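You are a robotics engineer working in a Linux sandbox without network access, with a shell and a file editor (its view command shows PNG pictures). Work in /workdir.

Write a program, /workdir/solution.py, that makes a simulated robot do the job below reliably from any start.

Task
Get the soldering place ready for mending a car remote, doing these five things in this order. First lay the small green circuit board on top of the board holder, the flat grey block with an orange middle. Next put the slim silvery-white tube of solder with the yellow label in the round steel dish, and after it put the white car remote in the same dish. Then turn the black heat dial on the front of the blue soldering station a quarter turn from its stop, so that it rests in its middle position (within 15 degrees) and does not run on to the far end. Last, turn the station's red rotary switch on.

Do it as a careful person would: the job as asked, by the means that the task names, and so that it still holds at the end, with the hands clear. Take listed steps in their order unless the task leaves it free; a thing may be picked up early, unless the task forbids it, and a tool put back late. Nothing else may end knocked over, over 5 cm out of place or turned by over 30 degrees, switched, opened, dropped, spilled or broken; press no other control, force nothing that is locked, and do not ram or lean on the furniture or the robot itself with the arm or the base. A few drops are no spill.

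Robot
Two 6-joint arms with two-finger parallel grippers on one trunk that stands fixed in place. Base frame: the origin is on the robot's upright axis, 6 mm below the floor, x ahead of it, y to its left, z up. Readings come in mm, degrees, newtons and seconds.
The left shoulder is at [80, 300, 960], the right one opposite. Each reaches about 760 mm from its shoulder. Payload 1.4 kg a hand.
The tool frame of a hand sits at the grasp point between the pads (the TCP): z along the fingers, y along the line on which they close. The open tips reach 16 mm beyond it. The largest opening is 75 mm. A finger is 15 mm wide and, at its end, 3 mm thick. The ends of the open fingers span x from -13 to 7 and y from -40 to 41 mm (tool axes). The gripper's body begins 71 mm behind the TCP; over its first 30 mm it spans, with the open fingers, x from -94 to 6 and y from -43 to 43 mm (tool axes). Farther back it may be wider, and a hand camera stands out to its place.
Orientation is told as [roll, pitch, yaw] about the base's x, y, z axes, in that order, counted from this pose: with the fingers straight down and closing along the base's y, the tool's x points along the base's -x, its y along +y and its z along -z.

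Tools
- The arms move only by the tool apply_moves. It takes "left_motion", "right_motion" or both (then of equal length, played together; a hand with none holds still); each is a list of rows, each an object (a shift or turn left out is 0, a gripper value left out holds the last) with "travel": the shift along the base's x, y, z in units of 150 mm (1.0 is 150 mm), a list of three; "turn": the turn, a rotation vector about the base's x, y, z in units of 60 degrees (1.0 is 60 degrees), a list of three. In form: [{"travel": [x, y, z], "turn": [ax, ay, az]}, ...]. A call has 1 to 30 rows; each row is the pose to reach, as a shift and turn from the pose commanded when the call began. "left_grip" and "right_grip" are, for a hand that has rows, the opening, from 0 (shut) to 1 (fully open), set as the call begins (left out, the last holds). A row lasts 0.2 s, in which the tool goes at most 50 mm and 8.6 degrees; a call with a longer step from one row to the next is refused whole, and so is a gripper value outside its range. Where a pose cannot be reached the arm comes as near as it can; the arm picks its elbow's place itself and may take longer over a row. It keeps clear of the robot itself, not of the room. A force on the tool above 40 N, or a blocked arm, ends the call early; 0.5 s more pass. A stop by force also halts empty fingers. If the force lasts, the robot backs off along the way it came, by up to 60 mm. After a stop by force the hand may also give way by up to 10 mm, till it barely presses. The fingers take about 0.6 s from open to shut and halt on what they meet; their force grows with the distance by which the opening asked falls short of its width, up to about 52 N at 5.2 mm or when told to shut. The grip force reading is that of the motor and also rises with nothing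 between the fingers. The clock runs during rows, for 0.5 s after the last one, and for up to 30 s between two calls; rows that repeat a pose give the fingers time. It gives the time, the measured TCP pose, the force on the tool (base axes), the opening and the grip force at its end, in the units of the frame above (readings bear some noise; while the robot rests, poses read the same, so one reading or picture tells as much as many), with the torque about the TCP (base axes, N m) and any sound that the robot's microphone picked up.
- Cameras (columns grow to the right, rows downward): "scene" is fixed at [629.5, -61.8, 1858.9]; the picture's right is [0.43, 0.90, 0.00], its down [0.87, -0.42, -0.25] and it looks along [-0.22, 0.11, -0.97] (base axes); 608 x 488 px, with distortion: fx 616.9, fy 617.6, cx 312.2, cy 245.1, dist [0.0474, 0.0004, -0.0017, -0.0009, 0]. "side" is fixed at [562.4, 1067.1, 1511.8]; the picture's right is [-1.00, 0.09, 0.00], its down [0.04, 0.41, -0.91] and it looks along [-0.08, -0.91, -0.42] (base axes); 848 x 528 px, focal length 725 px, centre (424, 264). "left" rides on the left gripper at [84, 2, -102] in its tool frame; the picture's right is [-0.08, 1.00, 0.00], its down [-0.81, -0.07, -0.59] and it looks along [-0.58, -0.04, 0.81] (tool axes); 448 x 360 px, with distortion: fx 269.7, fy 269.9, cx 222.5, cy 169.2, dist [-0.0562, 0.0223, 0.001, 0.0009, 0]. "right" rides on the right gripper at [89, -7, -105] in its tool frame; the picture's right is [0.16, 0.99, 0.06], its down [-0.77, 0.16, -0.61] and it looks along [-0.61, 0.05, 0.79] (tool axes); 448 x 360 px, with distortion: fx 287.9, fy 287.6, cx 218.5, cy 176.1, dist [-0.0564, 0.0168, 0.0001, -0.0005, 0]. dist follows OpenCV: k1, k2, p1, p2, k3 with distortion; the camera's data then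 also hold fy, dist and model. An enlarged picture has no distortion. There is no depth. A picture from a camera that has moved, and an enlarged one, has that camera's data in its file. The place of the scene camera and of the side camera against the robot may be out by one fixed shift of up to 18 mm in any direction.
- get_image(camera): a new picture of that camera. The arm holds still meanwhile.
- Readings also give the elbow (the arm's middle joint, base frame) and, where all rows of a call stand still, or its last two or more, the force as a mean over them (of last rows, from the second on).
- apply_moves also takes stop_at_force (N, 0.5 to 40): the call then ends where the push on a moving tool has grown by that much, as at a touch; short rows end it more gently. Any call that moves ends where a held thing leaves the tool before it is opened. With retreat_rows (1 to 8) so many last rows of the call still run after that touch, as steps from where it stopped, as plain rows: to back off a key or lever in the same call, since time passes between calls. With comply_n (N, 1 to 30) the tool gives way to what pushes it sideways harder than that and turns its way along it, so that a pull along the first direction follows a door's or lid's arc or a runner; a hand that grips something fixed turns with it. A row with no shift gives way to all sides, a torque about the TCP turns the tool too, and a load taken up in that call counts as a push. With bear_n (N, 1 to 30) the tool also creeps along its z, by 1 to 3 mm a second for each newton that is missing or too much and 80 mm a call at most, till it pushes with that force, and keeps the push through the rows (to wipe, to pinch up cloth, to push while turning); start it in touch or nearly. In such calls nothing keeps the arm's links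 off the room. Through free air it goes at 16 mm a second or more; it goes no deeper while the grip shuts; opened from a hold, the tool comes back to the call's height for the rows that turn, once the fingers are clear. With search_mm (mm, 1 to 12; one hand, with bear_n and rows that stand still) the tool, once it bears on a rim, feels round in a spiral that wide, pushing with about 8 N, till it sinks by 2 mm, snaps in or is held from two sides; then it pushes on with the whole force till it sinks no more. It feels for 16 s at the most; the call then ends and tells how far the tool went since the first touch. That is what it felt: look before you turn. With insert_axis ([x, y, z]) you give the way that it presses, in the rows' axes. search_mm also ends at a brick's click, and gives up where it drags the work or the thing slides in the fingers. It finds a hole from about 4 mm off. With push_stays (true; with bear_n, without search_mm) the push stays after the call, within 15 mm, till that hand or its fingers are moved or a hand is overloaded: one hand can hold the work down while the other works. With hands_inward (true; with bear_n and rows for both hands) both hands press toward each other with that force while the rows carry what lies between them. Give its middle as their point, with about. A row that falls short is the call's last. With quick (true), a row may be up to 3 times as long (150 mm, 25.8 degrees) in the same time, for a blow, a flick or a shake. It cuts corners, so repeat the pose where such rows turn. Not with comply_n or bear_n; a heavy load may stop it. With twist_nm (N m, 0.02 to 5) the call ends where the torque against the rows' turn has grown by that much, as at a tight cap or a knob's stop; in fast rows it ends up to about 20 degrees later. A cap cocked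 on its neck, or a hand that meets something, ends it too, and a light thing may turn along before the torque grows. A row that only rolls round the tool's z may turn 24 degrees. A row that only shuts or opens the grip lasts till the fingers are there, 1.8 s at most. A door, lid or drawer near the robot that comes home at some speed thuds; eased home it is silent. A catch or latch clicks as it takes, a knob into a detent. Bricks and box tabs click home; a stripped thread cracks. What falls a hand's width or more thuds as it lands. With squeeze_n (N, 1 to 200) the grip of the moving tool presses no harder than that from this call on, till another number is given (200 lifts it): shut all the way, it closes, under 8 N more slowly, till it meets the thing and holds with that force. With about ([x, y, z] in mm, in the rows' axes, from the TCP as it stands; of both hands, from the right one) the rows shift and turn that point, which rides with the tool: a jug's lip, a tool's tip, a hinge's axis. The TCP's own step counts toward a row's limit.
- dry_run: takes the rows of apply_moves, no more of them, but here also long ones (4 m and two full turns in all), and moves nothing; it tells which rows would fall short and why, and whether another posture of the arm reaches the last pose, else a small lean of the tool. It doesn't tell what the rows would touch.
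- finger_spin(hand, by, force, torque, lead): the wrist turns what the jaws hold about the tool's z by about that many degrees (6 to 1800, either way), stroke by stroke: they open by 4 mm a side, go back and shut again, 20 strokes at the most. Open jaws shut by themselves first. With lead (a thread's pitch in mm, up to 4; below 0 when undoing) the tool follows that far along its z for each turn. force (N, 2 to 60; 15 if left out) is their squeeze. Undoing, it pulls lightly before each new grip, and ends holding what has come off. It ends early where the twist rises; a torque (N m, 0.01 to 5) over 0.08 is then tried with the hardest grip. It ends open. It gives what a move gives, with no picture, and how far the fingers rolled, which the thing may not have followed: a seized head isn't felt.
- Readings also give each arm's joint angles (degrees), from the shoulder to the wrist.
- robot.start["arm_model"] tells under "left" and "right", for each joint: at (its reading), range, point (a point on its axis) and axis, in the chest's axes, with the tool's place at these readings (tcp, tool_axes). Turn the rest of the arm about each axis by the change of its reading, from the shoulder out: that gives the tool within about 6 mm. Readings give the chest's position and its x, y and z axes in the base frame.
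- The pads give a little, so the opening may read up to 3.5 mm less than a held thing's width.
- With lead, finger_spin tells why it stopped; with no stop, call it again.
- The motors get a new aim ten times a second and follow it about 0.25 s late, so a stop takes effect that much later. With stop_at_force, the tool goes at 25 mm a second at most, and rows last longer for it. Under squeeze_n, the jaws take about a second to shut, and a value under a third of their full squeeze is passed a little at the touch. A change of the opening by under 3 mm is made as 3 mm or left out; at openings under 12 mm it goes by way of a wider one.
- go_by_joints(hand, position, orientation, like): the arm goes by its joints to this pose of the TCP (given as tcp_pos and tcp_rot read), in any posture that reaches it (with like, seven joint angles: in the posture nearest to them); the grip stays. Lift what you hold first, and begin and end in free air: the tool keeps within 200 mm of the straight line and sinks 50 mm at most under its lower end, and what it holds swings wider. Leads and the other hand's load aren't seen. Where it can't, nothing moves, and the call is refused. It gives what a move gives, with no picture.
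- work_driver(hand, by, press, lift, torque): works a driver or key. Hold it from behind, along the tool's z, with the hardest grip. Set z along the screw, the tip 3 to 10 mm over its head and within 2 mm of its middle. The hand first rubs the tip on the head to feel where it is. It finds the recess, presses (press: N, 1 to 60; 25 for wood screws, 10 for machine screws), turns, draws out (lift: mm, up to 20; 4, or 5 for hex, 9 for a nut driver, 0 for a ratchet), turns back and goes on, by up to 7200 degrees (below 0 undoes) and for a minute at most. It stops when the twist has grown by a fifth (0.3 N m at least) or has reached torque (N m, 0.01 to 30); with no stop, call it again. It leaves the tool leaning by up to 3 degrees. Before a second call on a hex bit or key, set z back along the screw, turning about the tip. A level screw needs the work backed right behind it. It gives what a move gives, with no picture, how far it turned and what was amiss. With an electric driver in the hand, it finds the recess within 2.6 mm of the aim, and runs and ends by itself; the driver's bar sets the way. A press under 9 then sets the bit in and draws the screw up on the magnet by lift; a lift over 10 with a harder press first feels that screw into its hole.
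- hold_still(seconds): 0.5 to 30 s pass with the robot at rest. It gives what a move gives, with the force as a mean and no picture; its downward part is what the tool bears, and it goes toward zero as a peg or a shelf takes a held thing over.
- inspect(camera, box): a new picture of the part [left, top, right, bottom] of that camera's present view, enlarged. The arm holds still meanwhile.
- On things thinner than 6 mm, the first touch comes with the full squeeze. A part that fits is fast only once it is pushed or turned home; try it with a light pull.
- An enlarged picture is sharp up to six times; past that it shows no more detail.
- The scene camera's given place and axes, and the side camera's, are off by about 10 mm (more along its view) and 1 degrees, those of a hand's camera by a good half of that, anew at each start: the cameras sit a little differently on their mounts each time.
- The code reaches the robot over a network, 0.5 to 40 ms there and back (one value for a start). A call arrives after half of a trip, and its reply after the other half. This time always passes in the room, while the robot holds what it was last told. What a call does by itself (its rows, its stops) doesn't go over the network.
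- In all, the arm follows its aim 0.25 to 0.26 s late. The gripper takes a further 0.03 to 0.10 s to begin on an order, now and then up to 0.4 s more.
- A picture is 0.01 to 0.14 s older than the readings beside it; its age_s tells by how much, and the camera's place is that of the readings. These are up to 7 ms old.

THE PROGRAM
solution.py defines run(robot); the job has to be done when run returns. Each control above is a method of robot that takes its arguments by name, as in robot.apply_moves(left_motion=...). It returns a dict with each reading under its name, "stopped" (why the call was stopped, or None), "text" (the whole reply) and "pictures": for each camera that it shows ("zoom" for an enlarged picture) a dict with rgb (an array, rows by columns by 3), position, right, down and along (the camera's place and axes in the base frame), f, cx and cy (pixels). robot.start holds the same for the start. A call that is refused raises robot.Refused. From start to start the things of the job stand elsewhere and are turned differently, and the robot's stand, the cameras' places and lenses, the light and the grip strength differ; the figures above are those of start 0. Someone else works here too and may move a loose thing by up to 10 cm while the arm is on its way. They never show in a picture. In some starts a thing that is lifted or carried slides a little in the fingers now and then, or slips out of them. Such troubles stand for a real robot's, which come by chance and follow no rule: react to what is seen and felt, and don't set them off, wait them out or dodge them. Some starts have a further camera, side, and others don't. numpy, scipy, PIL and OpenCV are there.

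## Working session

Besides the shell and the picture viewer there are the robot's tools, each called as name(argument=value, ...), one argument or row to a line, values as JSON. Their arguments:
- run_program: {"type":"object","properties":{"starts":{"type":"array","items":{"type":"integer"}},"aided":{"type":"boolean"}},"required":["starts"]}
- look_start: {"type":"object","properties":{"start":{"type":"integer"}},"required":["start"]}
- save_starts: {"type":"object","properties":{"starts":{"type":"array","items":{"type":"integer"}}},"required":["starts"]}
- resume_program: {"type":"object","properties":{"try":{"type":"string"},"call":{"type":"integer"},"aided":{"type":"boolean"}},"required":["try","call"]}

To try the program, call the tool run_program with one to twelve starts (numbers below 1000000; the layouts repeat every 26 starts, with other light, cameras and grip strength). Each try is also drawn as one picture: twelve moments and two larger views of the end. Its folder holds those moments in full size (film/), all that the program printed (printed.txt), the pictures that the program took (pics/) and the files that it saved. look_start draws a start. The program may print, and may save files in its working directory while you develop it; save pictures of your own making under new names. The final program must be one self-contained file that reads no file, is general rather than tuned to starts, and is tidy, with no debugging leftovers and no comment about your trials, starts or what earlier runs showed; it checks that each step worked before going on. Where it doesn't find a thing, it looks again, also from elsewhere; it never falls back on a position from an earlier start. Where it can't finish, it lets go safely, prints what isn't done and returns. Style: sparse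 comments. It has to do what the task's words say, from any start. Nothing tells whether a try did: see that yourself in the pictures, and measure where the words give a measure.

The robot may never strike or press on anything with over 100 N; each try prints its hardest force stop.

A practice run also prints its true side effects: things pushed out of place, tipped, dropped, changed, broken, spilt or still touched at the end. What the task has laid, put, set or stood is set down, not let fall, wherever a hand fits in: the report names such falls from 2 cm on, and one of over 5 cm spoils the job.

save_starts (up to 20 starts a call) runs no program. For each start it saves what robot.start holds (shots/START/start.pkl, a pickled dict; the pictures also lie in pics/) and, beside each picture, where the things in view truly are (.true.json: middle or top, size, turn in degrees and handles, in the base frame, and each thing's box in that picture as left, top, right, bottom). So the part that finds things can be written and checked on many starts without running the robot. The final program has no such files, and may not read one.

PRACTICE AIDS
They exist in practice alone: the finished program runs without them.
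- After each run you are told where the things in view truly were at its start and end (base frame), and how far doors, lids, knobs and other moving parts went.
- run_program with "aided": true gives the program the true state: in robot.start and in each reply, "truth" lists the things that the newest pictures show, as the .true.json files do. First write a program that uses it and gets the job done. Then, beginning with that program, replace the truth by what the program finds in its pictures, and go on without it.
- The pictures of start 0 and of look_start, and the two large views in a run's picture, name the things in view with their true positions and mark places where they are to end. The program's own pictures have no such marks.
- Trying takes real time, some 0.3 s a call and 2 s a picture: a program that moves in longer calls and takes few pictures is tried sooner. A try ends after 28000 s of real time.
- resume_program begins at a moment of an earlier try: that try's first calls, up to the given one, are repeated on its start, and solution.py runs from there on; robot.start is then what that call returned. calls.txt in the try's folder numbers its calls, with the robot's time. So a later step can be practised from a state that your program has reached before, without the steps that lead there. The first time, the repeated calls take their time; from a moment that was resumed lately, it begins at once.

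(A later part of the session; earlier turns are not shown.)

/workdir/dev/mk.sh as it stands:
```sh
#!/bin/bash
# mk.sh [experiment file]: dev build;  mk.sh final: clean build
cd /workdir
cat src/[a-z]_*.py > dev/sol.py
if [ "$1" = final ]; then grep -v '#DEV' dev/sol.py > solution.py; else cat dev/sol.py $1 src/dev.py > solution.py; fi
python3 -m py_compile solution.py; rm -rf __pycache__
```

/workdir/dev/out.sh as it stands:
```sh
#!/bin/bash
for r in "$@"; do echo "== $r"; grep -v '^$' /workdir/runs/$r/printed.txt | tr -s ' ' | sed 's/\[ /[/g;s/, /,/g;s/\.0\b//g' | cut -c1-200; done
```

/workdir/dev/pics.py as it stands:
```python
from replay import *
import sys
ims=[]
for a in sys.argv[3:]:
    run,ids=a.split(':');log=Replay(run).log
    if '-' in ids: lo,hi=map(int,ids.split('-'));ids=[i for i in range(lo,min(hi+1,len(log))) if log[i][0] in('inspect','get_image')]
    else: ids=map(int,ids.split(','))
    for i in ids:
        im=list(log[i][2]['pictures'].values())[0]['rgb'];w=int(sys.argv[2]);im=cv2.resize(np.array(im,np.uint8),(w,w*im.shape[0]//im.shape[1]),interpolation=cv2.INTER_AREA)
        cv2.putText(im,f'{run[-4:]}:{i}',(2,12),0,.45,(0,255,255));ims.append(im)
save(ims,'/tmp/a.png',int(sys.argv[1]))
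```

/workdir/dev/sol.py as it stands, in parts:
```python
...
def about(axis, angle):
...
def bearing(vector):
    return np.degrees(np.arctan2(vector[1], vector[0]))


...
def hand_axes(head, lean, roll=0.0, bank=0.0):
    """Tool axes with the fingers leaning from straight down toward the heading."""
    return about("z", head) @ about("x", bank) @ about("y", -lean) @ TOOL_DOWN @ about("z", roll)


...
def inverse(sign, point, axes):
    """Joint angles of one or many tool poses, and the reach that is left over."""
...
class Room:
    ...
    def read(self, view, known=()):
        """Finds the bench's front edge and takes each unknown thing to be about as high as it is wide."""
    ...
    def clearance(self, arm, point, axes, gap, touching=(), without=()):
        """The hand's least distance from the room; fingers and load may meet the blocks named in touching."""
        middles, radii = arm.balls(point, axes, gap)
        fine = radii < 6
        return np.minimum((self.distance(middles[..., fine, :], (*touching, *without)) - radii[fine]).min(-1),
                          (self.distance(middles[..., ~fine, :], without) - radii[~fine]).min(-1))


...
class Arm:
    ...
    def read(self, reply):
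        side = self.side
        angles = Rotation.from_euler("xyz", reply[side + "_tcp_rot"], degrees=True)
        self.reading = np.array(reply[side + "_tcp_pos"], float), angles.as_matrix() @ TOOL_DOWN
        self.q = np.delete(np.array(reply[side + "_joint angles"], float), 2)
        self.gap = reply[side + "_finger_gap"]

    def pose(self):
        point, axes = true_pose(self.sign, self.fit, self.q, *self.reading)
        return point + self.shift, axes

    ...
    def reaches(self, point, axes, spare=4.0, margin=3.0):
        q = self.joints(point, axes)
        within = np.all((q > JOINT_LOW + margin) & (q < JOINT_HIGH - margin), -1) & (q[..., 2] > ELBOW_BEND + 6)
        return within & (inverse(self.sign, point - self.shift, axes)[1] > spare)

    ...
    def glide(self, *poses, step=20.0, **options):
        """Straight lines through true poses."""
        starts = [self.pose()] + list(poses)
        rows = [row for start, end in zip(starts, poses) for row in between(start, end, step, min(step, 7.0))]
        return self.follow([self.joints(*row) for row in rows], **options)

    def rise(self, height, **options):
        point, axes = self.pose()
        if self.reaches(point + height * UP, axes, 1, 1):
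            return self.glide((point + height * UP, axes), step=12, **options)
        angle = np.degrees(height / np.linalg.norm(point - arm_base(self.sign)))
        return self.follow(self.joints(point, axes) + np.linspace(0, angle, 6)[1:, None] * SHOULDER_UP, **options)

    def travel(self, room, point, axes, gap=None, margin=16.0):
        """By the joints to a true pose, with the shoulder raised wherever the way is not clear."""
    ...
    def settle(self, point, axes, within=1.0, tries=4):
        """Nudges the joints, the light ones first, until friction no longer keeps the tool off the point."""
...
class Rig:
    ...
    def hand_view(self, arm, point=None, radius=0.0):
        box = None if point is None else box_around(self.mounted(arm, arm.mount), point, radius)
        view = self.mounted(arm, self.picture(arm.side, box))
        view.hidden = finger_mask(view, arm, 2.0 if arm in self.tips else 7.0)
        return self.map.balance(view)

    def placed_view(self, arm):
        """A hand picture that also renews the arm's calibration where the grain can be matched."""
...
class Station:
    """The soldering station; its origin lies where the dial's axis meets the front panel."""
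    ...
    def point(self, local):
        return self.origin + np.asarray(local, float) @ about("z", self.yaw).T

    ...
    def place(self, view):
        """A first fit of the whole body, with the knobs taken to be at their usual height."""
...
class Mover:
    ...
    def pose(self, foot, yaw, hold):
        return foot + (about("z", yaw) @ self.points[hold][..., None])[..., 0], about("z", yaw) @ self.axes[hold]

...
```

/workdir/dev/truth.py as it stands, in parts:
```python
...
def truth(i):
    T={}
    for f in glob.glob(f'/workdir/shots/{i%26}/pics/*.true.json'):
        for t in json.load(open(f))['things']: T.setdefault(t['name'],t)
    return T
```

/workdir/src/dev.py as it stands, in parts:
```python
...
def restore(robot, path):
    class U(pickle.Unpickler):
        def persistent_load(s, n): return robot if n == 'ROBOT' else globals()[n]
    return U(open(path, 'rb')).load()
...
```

View /workdir/runs/013_start9/film.png

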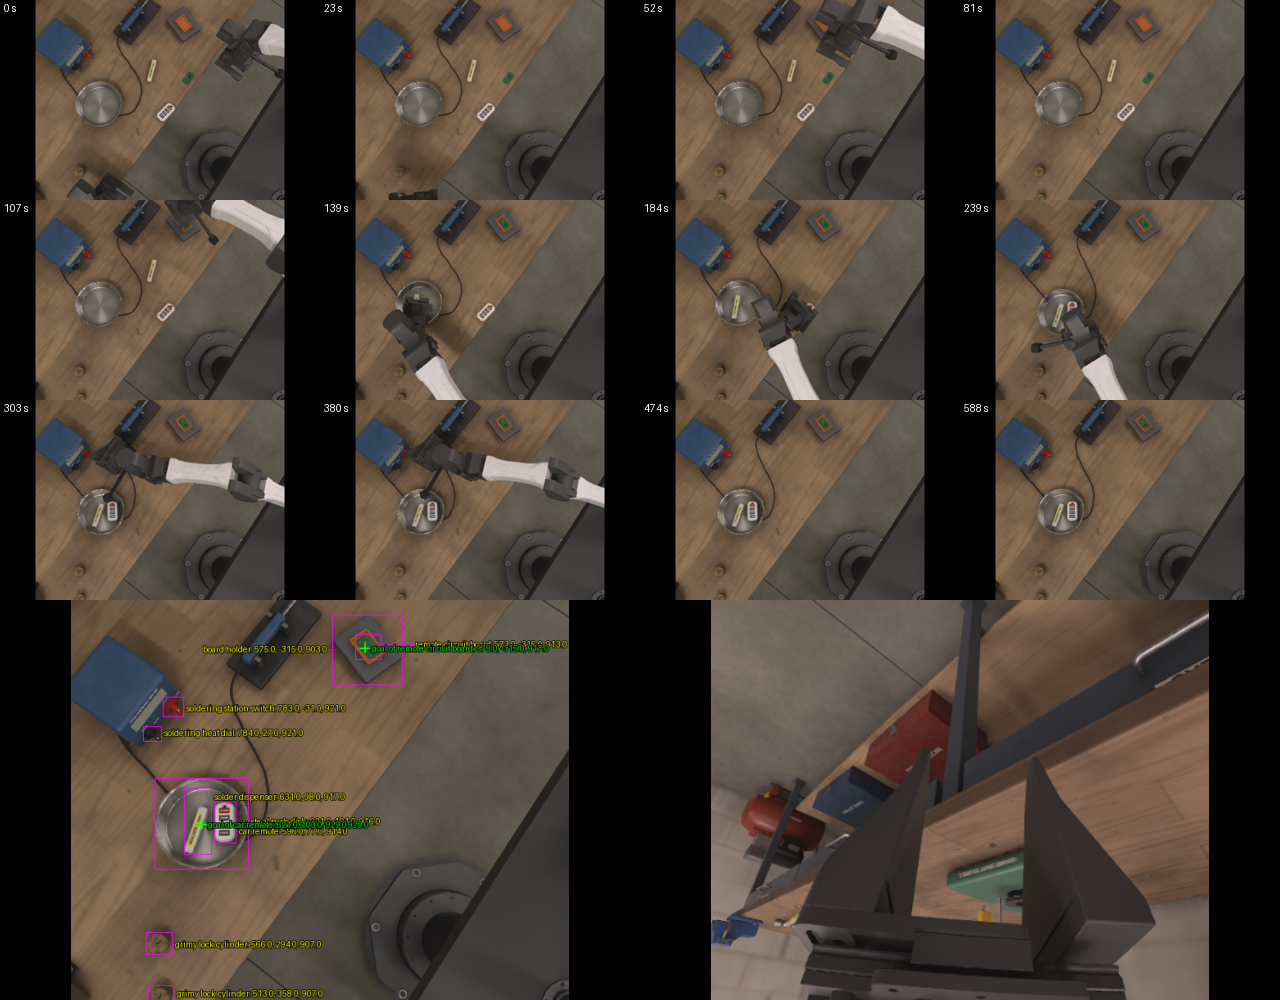

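```bash
cd /workdir && cat dev/truth.py dev/replay.py dev/e3.py dev/k4.py; cd dev; python3 -c "
from truth import truth
import numpy as np
np.set_printoptions(suppress=True,precision=0)
for i in range(26):
    T=truth(i);d=T['soldering heat dial'];s=T['soldering station switch'];D=T['steel parts dish']
    print(i,np.array(d['pivot']),round(np.degrees(np.arctan2(d['axis'][1],d['axis'][0]))),'dish',np.array(D['centre'][:2]),'rel',np.array(D['centre'][:2])-d['pivot'][:2])
print(T['soldering heat dial']);print(T['soldering station switch']);print(T.keys())
"
```

```text
import json,glob
def truth(i):
    T={}
    for f in glob.glob(f'/workdir/shots/{i%26}/pics/*.true.json'):
        for t in json.load(open(f))['things']: T.setdefault(t['name'],t)
    return T
import pickle,numpy as np,io,contextlib
from sol import *
np.set_printoptions(suppress=True,linewidth=200,precision=2)
class Replay:
    Refused=KeyError
    def __init__(s,run):
        s.log=pickle.load(open(f'/workdir/runs/{run}/log.pkl','rb'));s.start=s.log[0][2];s.i=0
    def __getattr__(s,name):
        def call(**kw):
            s.i+=1
            if s.log[s.i][0]!=name: raise RuntimeError(f'replay diverged at {s.i}: {name} vs {s.log[s.i][0]}')
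            return s.log[s.i][2]
        return call
def views(run,scene_fit,fits):
    """every picture of a run with its calibrated camera"""
    r=Replay(run);rig=Rig(r);rig.scene_fit=scene_fit
    for a,f in zip(rig.arms,fits): a.fit=f
    out=[]
    for i,(n,kw,o) in enumerate(r.log):
        if 'left_tcp_pos' in o:
            for a in rig.arms: a.read(o)
        if n in('get_image','inspect'):
            c=kw['camera'];v=View(list(o['pictures'].values())[0])
            if c=='scene': v=v.moved(scene_fit)
            elif c!='side': v=rig.mounted(rig.arms[c=='right'],v)
            v.cam=c;v.i=i;v.zoom=n=='inspect';v.poses=[a.pose() for a in rig.arms];v.gaps=[a.gap for a in rig.arms];v.truth={t['name']:t for t in o.get('truth') or []}
            out.append(v)
    return rig,out
def rect(v,o,ex,ey,x0,x1,y0,y1,s,step=10):
    H=v.lens@v.axes.T@np.c_[ex/s,ey/s,o+x0*ex+y0*ey-v.place]
    im=cv2.warpPerspective(v.rgb,H,(int((x1-x0)*s),int((y1-y0)*s)),flags=cv2.INTER_LINEAR|cv2.WARP_INVERSE_MAP)
    im=np.clip(im*1.7,0,255).astype(np.uint8);g=im.copy()
    for x in range(int(np.ceil(x0/step))*step,x1,step):
        cv2.line(g,(int((x-x0)*s),0),(int((x-x0)*s),9999),(255,255,0) if x else (255,0,0));cv2.putText(im,str(x),(int((x-x0)*s),10),0,.33,(255,255,255))
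    for y in range(int(np.ceil(y0/step))*step,y1,step):
        cv2.line(g,(0,int((y-y0)*s)),(9999,int((y-y0)*s)),(255,255,0) if y else (255,0,0));cv2.putText(im,str(y),(0,int((y-y0)*s)),0,.33,(255,255,255))
    return cv2.addWeighted(im,.75,g,.25,0)
def save(ims,f='/tmp/a.png',cols=None):
    cols=cols or len(ims);rows=[ims[i:i+cols] for i in range(0,len(ims),cols)]
    R=[np.hstack([np.pad(i,((0,max(j.shape[0] for j in r)-i.shape[0]),(0,2),(0,0))) for i in r]) for r in rows]
    cv2.imwrite(f,np.vstack([np.pad(r,((0,2),(0,max(j.shape[1] for j in R)-r.shape[1]),(0,0))) for r in R])[...,::-1])
def restore(run,tag):
    import sol
    class U(pickle.Unpickler):
        def persistent_load(s,n): return None if n=='ROBOT' else getattr(sol,n)
    return U(open(f'/workdir/runs/{run}/ckpt_{tag}.pkl','rb')).load()
def fork(head,lean,yaw,ang):
    F=about('z',yaw)@about('x',ang);R=hand_axes(head,lean,ang);z=R[:,2]
    n,u=F[:,1],F[:,2]
    y1=n-z*(z@n);y2=np.cross(u,z);y=y1/np.linalg.norm(y1)+y2/np.linalg.norm(y2);y/=np.linalg.norm(y)
    return np.c_[np.cross(y,z),y,z]
def experiment(robot):
    rig=restore(robot,'/workdir/runs/007_start20/ckpt_a.pkl');L,R=rig.arms;T=robot.truth
    L.lags=np.array([JOINT_LAG,-JOINT_LAG]);L.shift=np.zeros(3)
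    o=np.array([715,107,927.8]);F=about('z',5.)
    p,A=L.pose();L.glide((p+[-30,0,60],A))
    for name,y in(('soldering heat dial',0),('soldering station switch',-58)):
        G=o+F@[-19.5,y,0];hd,ln=2,58
        def P(a,back=0):
            A=fork(hd,ln,5.,a);return G-(9.5+back)*A[:,2],A
        def show(tag,a):
            rig.hand_view(L,G,45);p,A=L.pose()
            print(tag,a,'knob',T[name]['now'],'gap',L.gap,'dev',(p+9.5*A[:,2]-G).round(1),turn_between(P(a)[1],A).round(1),'F',L.force,robot.log[-2][2].get('left_torque'),robot.log[-2][2].get('left_finger_force'))
        print(L.joints(*P(0)),L.joints(*P(90)))
        L.swing(*P(0,60),gap=22);L.glide(P(0,15));L.glide(P(0),step=6);show('at',0)
        L.grip(0,6,squeeze_n=15);show('shut',0)
        for a in(15,30):L.glide(P(a),step=5);show('roll',a)
        L.grip(22);show('open',30);L.grip(0,6)
        for a in(45,60):L.glide(P(a),step=5);show('roll',a)
        L.grip(22);show('open',60);L.grip(0,6)
        for a in(75,90):L.glide(P(a),step=5);show('roll',a)
        L.grip(24);show('open',90)
        L.glide(P(90,40));show('back',90)
from p1 import *
PS,AL=np.meshgrid(np.arange(-40,41,5.),np.arange(12,49,1.5),indexing='ij')
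def poses(ang,span):
    z=hand_axes(PS,90-AL)[...,2];F=about('x',ang);n,u=F[:,1],F[:,2]
    y=unit(unit(n-z*(z@n)[...,None])+unit(np.cross(u,z)));A=np.stack([np.cross(y,z),y,z],-1)
    deep=np.maximum(-7*A[...,0,0],6*A[...,0,0])+(span/2+2)*np.abs(y[...,0])
    tip=np.array([-19.5,0,0])+z*((8-deep)/z[...,0])[...,None]
    return tip-16*z,A,np.degrees(np.arcsin(y[...,0])),np.degrees(np.arcsin(-A[...,0,0]))
SH=np.array([[0,0,0]]+[r*heading(a) for r in(15,30,42,60,80,100,130,160) for a in range(0,360,30)])
def feas(arm,pl,o,yaw,angs,span,t0,t1):
    F=about('z',yaw);reach=None;room=pl.room;D=pl.dish.foot+46*UP
    for a in angs:
        p,A,t,s=poses(a,span);p=o+p@F.T;A=F@A
        ok=arm.reaches(p,A,2,2)&(np.abs(t)<min(t1,t0+.5*(a-angs[0])))&(s<43)&(s>-25)
        if not ok.any(): return np.zeros(len(SH),bool)
        m,r=arm.balls(p[ok],A[ok],24);m,r=m[:,r>6],r[r>6]
        c=(room.distance(m,[t.name for t in pl.loose if t is not pl.holder]+[Station.name])-r).min(1)>3.5
        g=np.zeros((len(SH),)+PS.shape,bool);m=m[c];ok[ok]=c
        low=(m[...,2]-r<D[2]+8).any(0);m,r=m[:,low],r[low]
        for k,sh in enumerate(SH):
            d=np.maximum(np.linalg.norm(m[...,:2]-(D+sh)[:2],axis=-1)-75,0)
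            g[k][ok]=(np.hypot(d,np.maximum(m[...,2]-D[2],0))-r).min(1,initial=99)>5
        reach=g if reach is None else g&ndimage.maximum_filter(reach,(1,3,5))
    return reach.any((1,2))
V={'A':(range(10,71,10),8,24,33),'B':(range(-85,-34,10),24,21,21),'C':(range(35,96,10),20,12,24),'D':(range(50,101,10),24,17,22)}
for i in map(int,sys.argv[1:]):
    pl=setup(i);st=pl.station;room=pl.room;o,yaw=st.origin,st.yaw;way=unit(np.r_[(arm_base(1)-o)[:2],0]);out={k:[] for k in V}
    for pull in range(0,81,10):
        st.origin=o+pull*way;room.enter(st)
        free=(room.distance(pl.dish.foot+SH+3*UP,['bench']+[t.name for t in pl.loose if t is not pl.holder])>80)&(room.inland(pl.dish.foot+SH)>55);free[0]=True
        for k,v in V.items():
            if len(out[k])==2 or out[k] and out[k][-1][1]==0: continue
            ok=free&np.all([np.any([feas(a,pl,st.point(kn.middle),yaw,*v) for a in pl.rig.arms],0) for kn in st.knobs],0)
            if ok.any():
                r=round(np.linalg.norm(SH[ok.argmax()]))
                if not out[k] or r<out[k][-1][1]: out[k].append((pull,r))
    print(i,o.round()[:2],round(yaw),'dish',(pl.dish.foot-o)[:2].round(),*[k+str(v).replace(' ','') for k,v in out.items()],flush=True)
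0 [751.  95. 936.] 0 dish [526. 208.] rel [-225.  113.]
1 [709. 176. 924.] 4 dish [543. 255.] rel [-166.   79.]
2 [764.  10. 927.] -6 dish [504. 131.] rel [-260.  121.]
3 [718. 170. 929.] 5 dish [588. 249.] rel [-130.   79.]
4 [740.  25. 934.] -1 dish [603.  69.] rel [-137.   44.]
5 [706.  48. 922.] -6 dish [424. 161.] rel [-282.  113.]
6 [734.  19. 923.] -3 dish [452.  51.] rel [-282.   32.]
7 [807.  43. 925.] -6 dish [577. 147.] rel [-230.  104.]
8 [742.  64. 931.] -5 dish [540. 185.] rel [-202.  121.]
9 [791.  28. 921.] -2 dish [642.  84.] rel [-149.   56.]
10 [808. 246. 938.] 4 dish [658. 284.] rel [-150.   38.]
11 [707. 137. 933.] 4 dish [538. 137.] rel [-169.    0.]
12 [741.  -9. 926.] -3 dish [558. -30.] rel [-183.  -21.]
13 [726. 178. 930.] 4 dish [563. 259.] rel [-163.   81.]
14 [728.  49. 935.] 1 dish [554.  62.] rel [-174.   13.]
15 [814.  53. 936.] -5 dish [543. 167.] rel [-271.  114.]
16 [789. 119. 927.] 6 dish [522. 200.] rel [-267.   81.]
17 [741. 125. 935.] -6 dish [621. 201.] rel [-120.   76.]
18 [777. 221. 931.] 5 dish [621. 259.] rel [-156.   38.]
19 [811.  83. 938.] 3 dish [568. 152.] rel [-243.   69.]
20 [714. 107. 928.] 5 dish [456. 198.] rel [-258.   91.]
21 [780. 113. 921.] 5 dish [667. 201.] rel [-113.   88.]
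22 [704. 176. 923.] 7 dish [573. 282.] rel [-131.  106.]
23 [742. 171. 930.] 5 dish [609. 205.] rel [-133.   34.]
24 [718.  33. 937.] 3 dish [492. 124.] rel [-226.   91.]
25 [701.  96. 923.] -3 dish [517. 213.] rel [-184.  117.]
{'name': 'soldering heat dial', 'centre': [691.0, 96.0, 923.0], 'handles': [[684.0, 97.0, 923.0]], 'moves': 'turns', 'axis': [1.0, -0.05, 0.0], 'pivot': [701.0, 96.0, 923.0], 'now': 0.0, 'shut_open': [0.0, 180.0], 'box': [131, 344, 159, 367]}
{'name': 'soldering station switch', 'centre': [688.0, 38.0, 923.0], 'handles': [[680.0, 39.0, 923.0]], 'moves': 'turns', 'axis': [1.0, -0.05, 0.0], 'pivot': [697.0, 38.0, 923.0], 'now': 0.0, 'shut_open': [0.0, 90.0], 'box': [145, 311, 173, 339]}
dict_keys(['remote circuit board', 'board holder', 'solder dispenser', 'steel parts dish', 'car remote', 'soldering heat dial', 'soldering station switch', 'grimy lock cylinder', 'service bench drivers drawer', 'soldering iron lead', 'drill press guard', 'service bench pliers drawer', 'drill press chuck'])
```

```bash
cd /workdir && cat dev/e4.py dev/e5.py; ls runs; for r in runs/008* runs/009* runs/010*; do echo == $r; grep -v '^$' $r/printed.txt | tr -s ' ' | cut -c1-170 | head -30; done
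```

```text
def experiment(robot):
    rig=restore(robot,'/workdir/runs/007_start20/ckpt_a.pkl');L,R=rig.arms;T=robot.truth
    L.lags=np.array([JOINT_LAG,-JOINT_LAG]);L.shift=np.zeros(3)
    p,A=L.pose();L.glide((p+[-30,0,110],A))
    def lag(t): print(t,(inverse(1,*L.command)[0]-inverse(1,*L.reading)[0]).round(2),(L.reading[0]-L.command[0]).round(1),L.gap)
    A=hand_axes(-20,55,90);p=np.array([640,60,rig.bench+90])
    for k in range(3):
        L.swing(p-60*A[:,2],A,gap=22);lag('swing');L.glide((p,A),step=6);lag('glide')
        if k==0: L.read(robot.hold_still(seconds=3));lag('still');L.grip(None,6);lag('rows');L.grip(None,6);lag('rows')
        if k==1: L.grip(0,6);lag('shut');L.grip(30,6);lag('open')
        if k==2: L.grip(0,6,squeeze_n=15);lag('squeeze');L.grip(30,6);lag('open')
    c=rig.overview.moved(rig.scene_fit).place
    m=np.array([600,230,rig.bench+230]);z=np.cross(np.cross(c-m,heading(-8)),c-m);z/=np.linalg.norm(z)
    for roll,gap in [(r,20) for r in range(-105,106,15)]+[(r,75) for r in(90,45,0,-45)]:
        A=hand_axes(bearing(z),np.degrees(np.arccos(-z[2])),roll);p=m+A@[44,0,90]
        if not L.reaches(p,A): print('no',roll,L.joints(p,A));continue
        L.swing(p,A,gap=gap);rig.scene_view(m-20*z,170)
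def fork(head,lean,yaw,ang):
    F=about('z',yaw)@about('x',ang);R=hand_axes(head,lean,ang);z=R[:,2]
    n,u=F[:,1],F[:,2]
    y1=n-z*(z@n);y2=np.cross(u,z);y=y1/np.linalg.norm(y1)+y2/np.linalg.norm(y2);y/=np.linalg.norm(y)
    return np.c_[np.cross(y,z),y,z]
def experiment(robot):
    rig=restore(robot,'/workdir/runs/007_start20/ckpt_a.pkl');L,R=rig.arms;T=robot.truth
    for a in rig.arms: a.mount=rig.mounts[a]
    L.lags=np.array([JOINT_LAG,-JOINT_LAG]);L.shift=np.zeros(3)
    p,A=L.pose();L.glide((p+[-30,0,60],A));rig.hand_view(L)
    def relax(): L.play([L.joints(*L.pose())[0]])
    for name in('soldering heat dial','soldering station switch'):
      for a0,a1,l0,l1 in [(30,90,62,62),(40,100,65,61),(50,105,69,62),(60,98,74,68),(-105,-45,62,67),(-90,-35,65,63)]:
        yaw=bearing(T[name]['axis']);G=np.array(T[name]['pivot'])+about('z',yaw)@[-19,0,0]
        def P(a,hd,ln,back=0):
            A=fork(hd,ln,yaw,a);return G-(9.5+back)*A[:,2],A
        def show(tag):
            rig.hand_view(L,G,45);p,A=L.pose()
            print('  ',tag,'knob',T[name]['now'],'gap',L.gap,'dev',(p+9.5*A[:,2]-G).round(0),end=';')
        print(name[-6:],a0,a1,T[name]['pivot'])
        wide=34 if 'dial' in name else 41
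        L.swing(*P(a0,-12,l0,45),gap=wide);L.glide(P(a0,-12,l0,12));L.glide(P(a0,-12,l0),step=6);relax()
        L.grip(0,6,squeeze_n=25);show('shut')
        L.glide(*[P(a0+(a1-a0)*t,-12,l0+(l1-l0)*t) for t in np.linspace(0,1,7)[1:]],step=6);show('roll')
        relax();L.grip(wide);L.glide(P(a1,-12,l1,45));show('open');print()
        if T[name]['now']>30:
            L.swing(*P(90,-8,60,45),gap=26);L.glide(P(90,-8,60,12));L.glide(P(90,-8,60),step=6);relax();L.grip(0,6,squeeze_n=15)
            L.glide(*[P(a,-8,60) for a in range(80,19,-10)],step=6);relax();L.grip(30);L.glide(P(20,-8,60,45))
    # pull
    name='soldering heat dial';G=np.array(T[name]['pivot'])+about('z',yaw)@[-19,0,0]
    L.swing(*P(85,-15,72,45),gap=34);L.glide(P(85,-15,72,12));L.glide(P(85,-15,72),step=6);relax();L.grip(0,6,squeeze_n=30);show('pullgrip');print()
    for k in range(6):
        G=G-10*heading(-15);L.glide(P(85,-15,72),step=5);show('pull');print(T[name]['pivot'],T[name]['axis'],L.force)
    for k in range(5):
        G=G+10*heading(-15);L.glide(P(85,-15,72),step=5);show('push');print(T[name]['pivot'],T[name]['axis'],L.force)
003_start5
004_start4
005_start4
006_start20
006_start5
007_start20
008_start20
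009_start20
010_start20
011_start0
011_start9
012_start11
012_start15
012_start22
012_start9
013_start11
013_start15
013_start9
== runs/008_start20
(array([ 20.6 , 53.77, 53.11, 17.26, 107.52, 17.65]), np.float64(29.71341657989808)) (array([ 25.86, 55.04, 58.89, 11.42, 111.84, -69.12]), np.float64(39.02025637420445))
at 0 knob 0.0 gap 22.3 dev [-0.5 0.5 0.6] [ 0. -0.1 0.2] F [-7.9 2.5 -0.8] [-0.06, -0.03, 0.04] 0.0
shut 0 knob 0.1 gap 7.6 dev [-0.1 2.2 -3.2] [0.2 0.3 0.3] F [-5.7 1.8 -0.5] [0.07, 0.04, 0.23] 16.6
roll 15 knob 11.0 gap 8.8 dev [-1.1 0.2 -3. ] [-1.3 0.2 1.5] F [-7.4 2.3 -0.3] [-0.19, -0.22, 0.38] 24.0
roll 30 knob 24.9 gap 10.5 dev [-1. 1.3 -3.1] [-1. 0.2 1.8] F [-8. 3. 0.5] [-0.1, -0.19, 0.38] 17.7
open 30 knob 6.7 gap 21.6 dev [-2.3 -0. -4.4] [0.1 0.8 0.6] F [-8.5 3.4 -0.8] [-0.2, -0.19, 0.1] 0.5
roll 45 knob 38.9 gap 11.8 dev [-2. 1.3 -2.4] [-1.2 0.3 1.7] F [-1.2 0.7 -0.4] [-0.15, -0.14, 0.3] 17.5
roll 60 knob 55.4 gap 12.5 dev [-2. 2. -1.3] [-0.5 0.4 1.3] F [-1.3 1.4 -2.3] [-0.04, -0.15, 0.23] 18.0
open 60 knob 65.4 gap 22.5 dev [-3.5 0.2 -4.6] [ 0.5 1.1 -0.1] F [ 2.7 -1.7 0.5] [0.01, 0.02, 0.06] 0.1
roll 75 knob 73.6 gap 12.7 dev [-1.4 1.9 0.4] [ 0.4 -0.1 1. ] F [ 3.1 -1.7 0.2] [0.01, -0.06, 0.13] 11.3
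 !! 24 apply_moves None ['heard: click']
roll 90 knob 90.5 gap 12.6 dev [-0.9 1.9 0.5] [ 0.2 -0.2 0.9] F [ 4.5 -3.4 -0.2] [-0.1, -0.13, 0.06] 9.5
open 90 knob 90.6 gap 23.5 dev [-2.6 -0.2 -2.9] [0.3 0.7 0.1] F [ 2.2 -2.7 -0.5] [0.02, 0.02, 0.04] 0.1
back 90 knob 90.6 gap 23.7 dev [-34. -2.3 19.6] [ 0.1 -0.1 -0.1] F [ 5.2 -3.2 -0.2] [0.04, 0.1, -0.06] 0.1
(array([ 25.79, 69.17, 23.14, 33. , 111.78, 20.84]), np.float64(1.6276905446511591)) (array([ 30.76, 69.04, 31.47, 26.21, 115.81, -65.91]), np.float64(5.960583559986901))
at 0 knob 0.0 gap 23.7 dev [0.5 0.9 1.7] [-0.2 -0.4 0.2] F [-8.8 3.3 -1.6] [-0.01, -0.07, 0.03] 0.1
shut 0 knob 0.1 gap 9.9 dev [ 0.4 2.4 -9.5] [0.4 0.7 0.1] F [-3.9 2. -0.1] [0.07, -0.04, 0.12] 10.6
roll 15 knob 10.6 gap 11.3 dev [-1.6 1.9 -7.8] [-1.8 0.2 0.9] F [ 7.2 -3.6 -1. ] [-0.18, 0.15, 0.24] 18.2
roll 30 knob 24.0 gap 12.6 dev [-2.5 5.4 -6.9] [-1.5 0.2 1.2] F [ 1.9 0.5 -2.3] [-0.19, 0.16, 0.24] 18.4
open 30 knob 4.3 gap 21.0 dev [-4.3 5.5 -8.2] [-0. 0.5 0.5] F [ 0. 0.7 -1.7] [-0.18, -0.06, 0.04] 7.1
roll 45 knob 36.6 gap 13.3 dev [-5.4 8.3 -8.2] [-0.2 0.6 1.4] F [ 0.2 0.8 -0.1] [-0.26, -0.14, 0.12] 13.5
roll 60 knob 56.0 gap 13.4 dev [-6.1 11.1 -4.6] [1. 0.5 2.1] F [-1.2 0.2 0.9] [-0.02, -0.07, 0.17] 14.9
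 !! 47 apply_moves None ['heard: click']
open 60 knob 89.1 gap 22.5 dev [-6.1 8.2 -0.6] [1.3 0. 1.2] F [-6.2 4.1 -0.1] [0.06, 0.07, 0.1] 0.2
roll 75 knob 83.0 gap 13.9 dev [-6.3 8.2 1.8] [2.4 1.1 1.3] F [ 0.6 -1.3 1.5] [0.05, -0.1, 0.0] 11.5
roll 90 knob 90.0 gap 12.7 dev [-7.5 9.8 1.5] [1.3 1. 2.6] F [ 7.7 -6.8 3. ] [-0.12, 0.1, 0.13] 13.4
open 90 knob 90.0 gap 23.7 dev [-5.5 2. 2.8] [0.7 1. 0.5] F [-7.7 3.9 -0.7] [0.03, 0.06, 0.11] 0.1
back 90 knob 90.0 gap 23.7 dev [-35. -0.7 19.3] [0.1 0.3 0. ] F [ 6.6 -4.2 0.4] [0.06, 0.07, -0.05] 0.1
cpu 0
== runs/009_start20
swing [ 0.11 -0.6 0.27 -0.51 0.06 -0.05] [ 0.6 0.7 -5.5] 22.3
glide [-0.14 0.73 -0.26 -0.17 -0.15 -0.14] [-1.9 -0.3 5.2] 22.3
still [-0.14 0.73 -0.26 -0.17 -0.15 -0.14] [-1.9 -0.3 5.2] 22.3
rows [-0.14 0.73 -0.26 -0.17 -0.15 -0.14] [-1.9 -0.3 5.2] 22.3
rows [-0.14 0.73 -0.26 -0.17 -0.15 -0.14] [-1.9 -0.3 5.2] 22.3
swing [ 0.29 -0.73 0.54 0.53 0.44 0.48] [ 4.4 -0.4 -1.1] 22.3
glide [-0.19 0.81 -0.49 0.01 -0.12 -0.14] [-2.4 -0.7 4.8] 22.3
shut [-0.18 0.86 -0.61 0.19 -0.07 -0.21] [-2.4 -0.8 4.9] 0.0
open [-0.16 0.8 -0.47 0.02 -0.04 -0.21] [-2.3 -0.7 4.7] 30.0
swing [ 0.19 -0.57 0.65 0.15 0.21 0.29] [ 3.4 -0.3 -0. ] 22.0
glide [-0.17 0.7 -0.35 -0.36 -0.18 -0.09] [-2.6 -0.1 3.6] 22.0
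squeeze [-0.15 0.7 -0.41 -0.1 -0.2 -0.07] [-2.1 -0.1 4. ] 0.0
open [-0.16 0.67 -0.33 -0.05 -0.22 -0.06] [-1.8 -0.3 4.5] 30.0
cpu 0
== runs/010_start20
t dial 30 90 [714.0, 107.0, 928.0]
 !! 7 apply_moves stopped in row 1 (left hand): the held thing left the tool; the commanded pose is now the measured one []
 shut knob 0.9 gap 0.0 dev [-14. 12. -7.]; roll knob -0.0 gap 0.0 dev [ -5. 11. -10.]; open knob 0.7 gap 34.0 dev [-36. 7. 22.];
t dial 40 100 [726.0, 102.0, 928.0]
 !! 21 apply_moves stopped in row 1 (left hand): the held thing left the tool; the commanded pose is now the measured one []
 shut knob -0.0 gap 0.0 dev [-10. 10. -5.]; roll knob 1.1 gap 0.0 dev [-1. 13. 3.]; open knob 1.3 gap 34.0 dev [-39. 9. 21.];
t dial 50 105 [727.0, 101.0, 928.0]
 shut knob 4.8 gap 0.0 dev [-6. 5. 13.]; roll knob 1.5 gap 0.0 dev [ 4. -1. 15.]; open knob 1.1 gap 34.0 dev [-39. 9. 16.];
t dial 60 98 [730.0, 101.0, 928.0]
 shut knob 40.5 gap 11.2 dev [-3. -5. 9.]; !! 47 apply_moves None ['heard: click']
 roll knob 102.3 gap 8.4 dev [-4. -9. -2.]; open knob 88.8 gap 34.4 dev [-41. 7. 14.];
 !! 60 apply_moves None ['heard: click']
t dial -105 -45 [730.0, 101.0, 928.0]
 shut knob -0.0 gap 29.7 dev [ 1. -1. 2.]; roll knob 37.5 gap 23.9 dev [ -1. -14. 12.]; !! 72 apply_moves None ['heard: click']
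 open knob 0.0 gap 34.2 dev [-39. 1. 27.];
t dial -90 -35 [731.0, 88.0, 928.0]
 shut knob 0.0 gap 28.8 dev [-0. 0. 1.]; roll knob 53.0 gap 23.9 dev [-3. 0. -2.]; !! 83 apply_moves None ['heard: click']
 open knob 90.0 gap 34.0 dev [-41. 6. 15.];
 !! 91 apply_moves stopped in row 7 (left hand): the held thing left the tool; the commanded pose is now the measured one []
switch 30 90 [743.0, 31.0, 928.0]
 !! 101 apply_moves stopped in row 1 (left hand): the held thing left the tool; the commanded pose is now the measured one []
 shut knob 0.4 gap 0.0 dev [-12. 7. -20.]; roll knob 0.1 gap 0.0 dev [-3. 13. -9.]; open knob 1.5 gap 41.2 dev [-38. 9. 21.];
switch 40 100 [749.0, 27.0, 928.0]
 shut knob 2.4 gap 19.3 dev [ 3. -1. 17.]; !! 115 apply_moves stopped in row 4 (left hand): the held thing left the tool; the commanded pose is now the measured one []
 roll knob 0.0 gap 0.0 dev [ 1. -11. 17.]; open knob 0.0 gap 41.4 dev [-39. 9. 18.];
switch 50 105 [749.0, 27.0, 928.0]
 shut knob 5.3 gap 22.3 dev [ 1. -1. 12.]; !! 127 apply_moves stopped in row 6 (left hand): the held thing left the tool; the commanded pose is now the measured one []
 roll knob 0.3 gap 0.0 dev [ -2. -10. 11.]; open knob 0.0 gap 41.4 dev [-38. 12. 19.];
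switch 60 98 [749.0, 27.0, 928.0]
 shut knob 1.7 gap 0.0 dev [-7. 2. 17.]; roll knob 1.8 gap 0.0 dev [ 3. -1. 18.]; open knob 1.4 gap 41.3 dev [-41. 12. 14.];
```

```bash
cd /workdir && cat > dev/e7.py <<'EOF'
def experiment(robot):
    x=robot.truth['soldering heat dial']['pivot'][0]
    run={814:15,791:9,707:11}[min((814,791,707),key=lambda v:abs(v-x))]
    P=restore(robot,f'/workdir/runs/013_start{run}/ckpt_3.pkl');rig=P.rig;L,R=rig.arms;T=robot.truth;st=P.station;room=P.place.room
    c=np.array([6,40.5,16.])
    for knob,name in zip(st.knobs,('soldering heat dial','soldering station switch')):
        H,PI=np.meshgrid(np.arange(-40,21,2.5),np.arange(4,45,1.),indexing='ij')
        A=about('z',st.yaw)@hand_axes(H,90-PI,0*H-90)
        h=knob.length/2-3
        def pt(A,y,z,d=10): return st.point(knob.middle+[d-24,y,z])-A@c
        ok=L.reaches(pt(A,-12,h),A,1,2)
        cl=room.clearance(L,pt(A,0,h),A,75,without=[Station.name])
        cost=np.where(ok,0,1e4)+3*np.maximum(10-cl,0)**2+.05*(PI-22)**2+.02*(H+8)**2+.2*np.maximum(12-inverse(1,pt(A,-12,h),A)[1],0)**2
        k=np.unravel_index(cost.argmin(),cost.shape);A=A[k];print(name,H[k],PI[k],cl[k],cost[k],inverse(1,pt(A,-12,h),A))
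        L.travel(room,pt(A,12,h+35,-15),A,gap=75);rig.placed_view(L);P.read(L,8.)
        L.glide((pt(A,11,h+10,8),A),step=8);P.read(L,3.)
        L.glide((pt(A,10,h),A),step=5);L.settle(pt(A,10,h),A,.8,3)
        def show(y,z):
            rig.hand_view(L,st.point(knob.middle),50);p,B=L.pose()
            print('  ',y,round(z,1),'knob',T[name]['now'],'tip',((p+B@c-st.point(knob.middle))@about('z',st.yaw)).round(1),T[name]['pivot'],round(bearing(T[name]['axis'])),robot.log[-2][2].get('left_wrist_force'))
        show(10,h)
        for y in (4,0,-4,-8,-12,-16):
            z=h-max(0,2-y)*.15
            L.glide((pt(A,y,z),A),step=3);show(y,z)
        L.rise(30);show(0,0)
EOF
dev/mk.sh dev/e7.py
```

```text
(no output)
```

resume_program(
  try="013_start11",
  call=109,
  aided=true,
)

```text
start 11: the program ran to its end; ended at 226 s after 49 calls; force stops 0; side effects: the hand isn't clear of solder station switch; picture: runs/014_start11/film.png
truly, at the start (base frame, mm): remote circuit board middle [416.0, -195.0, 905.0], turned -78.0 degrees; board holder middle [547.0, -337.0, 914.0], turned -170.0 degrees; solder dispenser middle [442.0, -34.0, 911.0], turned -132.0 degrees; steel parts dish middle [538.0, 137.0, 924.0], turned -99.0 degrees; car remote middle [385.0, 130.0, 910.0], turned 107.0 degrees; soldering heat dial middle [697.0, 136.0, 933.0], turned to 0.0 degrees (shut 0.0, open 180.0); soldering station switch middle [701.0, 78.0, 933.0], turned to 0.0 degrees (shut 0.0, open 90.0); grimy lock cylinder middle [450.0, 447.0, 919.0], turned 39.0 degrees; service bench pliers drawer middle [551.0, -296.0, 792.0], slid to 0.0 (shut 0.0, open 320.0); ultrasonic start key middle [473.0, 564.0, 973.0], slid to -0.0 (shut 0.0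, open 3.0); grimy lock cylinder middle [448.0, 340.0, 919.0], turned 8.0 degrees; service bench drivers drawer middle [500.0, 448.0, 792.0], slid to 0.0 (shut 0.0, open 320.0); sponge middle [391.0, 809.0, 920.0]; ultrasonic cleaner lid middle [587.0, 632.0, 1058.0], turned to -0.0 degrees (shut 0.0, open 95.0); iron rest middle [666.0, -135.0, 932.0], turned -86.0 degrees; soldering iron middle [667.0, -150.0, 952.0], turned -86.0 degrees
truly, at the end (base frame, mm): remote circuit board middle [549.0, -337.0, 925.0], turned 10.0 degrees; board holder middle [547.0, -337.0, 914.0], turned -170.0 degrees; solder dispenser middle [546.0, 143.0, 925.0], turned -59.0 degrees; steel parts dish middle [538.0, 137.0, 924.0], turned -99.0 degrees; car remote middle [505.0, 114.0, 924.0], turned 124.0 degrees; soldering heat dial middle [697.0, 136.0, 933.0], turned to 0.1 degrees (shut 0.0, open 180.0); soldering station switch middle [701.0, 78.0, 933.0], turned to 0.3 degrees (shut 0.0, open 90.0); soldering station middle [769.0, 113.0, 958.0], turned -86.0 degrees; soldering iron lead middle [584.0, 112.0, 910.0]; soldering iron middle [667.0, -150.0, 952.0], turned -86.0 degrees; iron rest middle [666.0, -135.0, 932.0], turned -86.0 degrees; soldering station cord middle [922.0, 208.0, 924.0]; shell two drawer middle [941.0, 44.0, 1244.0], slid to 0.0 (shut 0.0, open 110.0); shell one drawer middle [935.0, 144.0, 1244.0], slid to 0.0 (shut 0.0, open 110.0); soldering station plug middle [999.0, 249.0, 1033.0], turned -86.0 degrees; shell three drawer middle [948.0, -55.0, 1244.0], slid to 0.0 (shut 0.0, open 110.0)
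truly, parts that move: soldering heat dial turns from 0 (shut) to 180 (open) degrees: 0 at the start, 0 to 0.2 on the way, 0.1 at the end; soldering station switch turns from 0 (shut) to 90 (open) degrees: 0 at the start, 0 to 0.3 on the way, 0.3 at the end; service bench pliers drawer slides from 0 (shut) to 320 (open) mm: 0 at the start, 0 to 0 on the way, 0 at the end; ultrasonic start key slides from 0 (shut) to 3 (open) mm: -0 at the start, -0 to -0 on the way, -0 at the end; service bench drivers drawer slides from 0 (shut) to 320 (open) mm: 0 at the start, 0 to 0 on the way, 0 at the end; ultrasonic cleaner lid turns from 0 (shut) to 95 (open) degrees: -0 at the start, -0 to -0 on the way, -0 at the end; drill press guard turns from 0 (shut) to 110 (open) degrees: 0 at the start, 0 to 0 on the way, 0 at the end; drill press chuck turns from 0 (shut) to 360 (open) degrees: 0 at the start, 0 to 0 on the way, 0 at the end
```

```bash
cd /workdir && dev/out.sh 014_start11; cd dev && python3 pics.py 5 300 014_start11:1-49
```

```text
== 014_start11
soldering heat dial -7.5 22 11.059286924292223 0.005 (array([14.43,46.56,74.04,-8.38,97.9 ,93.21]),np.float64(69.75749183001625))
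 travel lift 16 clear 12
 truth [(0,[707,137,933],4),(0,[711,79,933],4)]
 station moved by [-0.1 2.9 2.3 0.3 3.5 1.1] [0.24 0.91]
 truth [(0,[707,137,933],4),(0,[711,79,933],4)]
 station moved by [0.2 2.7 -0.1 0.1 4. 1. ] [0.22 0.9 ]
 10 8 knob 0 tip [-14.8 8.6 6.9] [707,137,933] 4 [2.3,-0.4,-0.2]
 4 8 knob 0 tip [-14.1 5.2 7. ] [707,137,933] 4 [-6.3,1.8,-0.6]
 0 7.7 knob 0 tip [-14.7 0.7 6.7] [707,137,933] 4 [-6.1,2.1,0.9]
 -4 7.1 knob 0 tip [-13.8 0.2 6.7] [707,137,933] 4 [-6.8,2.5,0]
 -8 6.5 knob 0 tip [-12.4 0.1 6.3] [707,137,933] 4 [-7.7,2.3,0.7]
 -12 5.9 knob 0.1 tip [-12. -0.4 6.4] [707,137,933] 4 [-7.1,3.3,0.4]
 -16 5.3 knob 0.1 tip [-12.1 -0.8 6.5] [707,137,933] 4 [-11.4,5.6,1.4]
 0 0 knob 0.2 tip [-16.8 -13.4 35.5] [707,137,933] 4 [0.8,0.6,-1.9]
soldering station switch -7.5 22 17.570412619769787 0.005 (array([19.89,50.62,65.11,-3.09,103.31,95.49]),np.float64(50.94076231600502))
 truth [(0.2,[707,137,933],4),(0,[711,79,933],4)]
 station moved by [-1.3 -4.5 -0.1 -0. 3.1 -0.3] [0.26 0.92]
 truth [(0.2,[707,137,933],4),(0,[711,79,933],4)]
 station moved by [0.2 2.3 -0.8 0.6 97.3 0.2] [0. 0.91]
 10 12 knob 0 tip [-14.7 9.9 8.8] [711,79,933] 4 [1.1,0.8,-1.2]
 4 12 knob 0 tip [-14. 5.3 12.2] [711,79,933] 4 [-5.9,2.8,-0.7]
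 0 11.7 knob 0 tip [-13.4 4.4 10.2] [711,79,933] 4 [-6.2,3.5,-0.1]
 -4 11.1 knob 0 tip [-12.2 4. 9. ] [711,79,933] 4 [-7,4.6,-0.8]
 -8 10.5 knob 0.1 tip [-12. 3.2 6.8] [711,79,933] 4 [-6.6,4.1,-0.8]
 -12 9.9 knob 0.1 tip [-11. 3.1 6.3] [711,79,933] 4 [-7,5.4,0.1]
 -16 9.3 knob 0.2 tip [-11.1 2.5 6.1] [711,79,933] 4 [-9.9,4.9,1]
 0 0 knob 0.3 tip [-18.1 -11.3 30.9] [711,79,933] 4 [1,0.4,-2.5]
cpu 4
```

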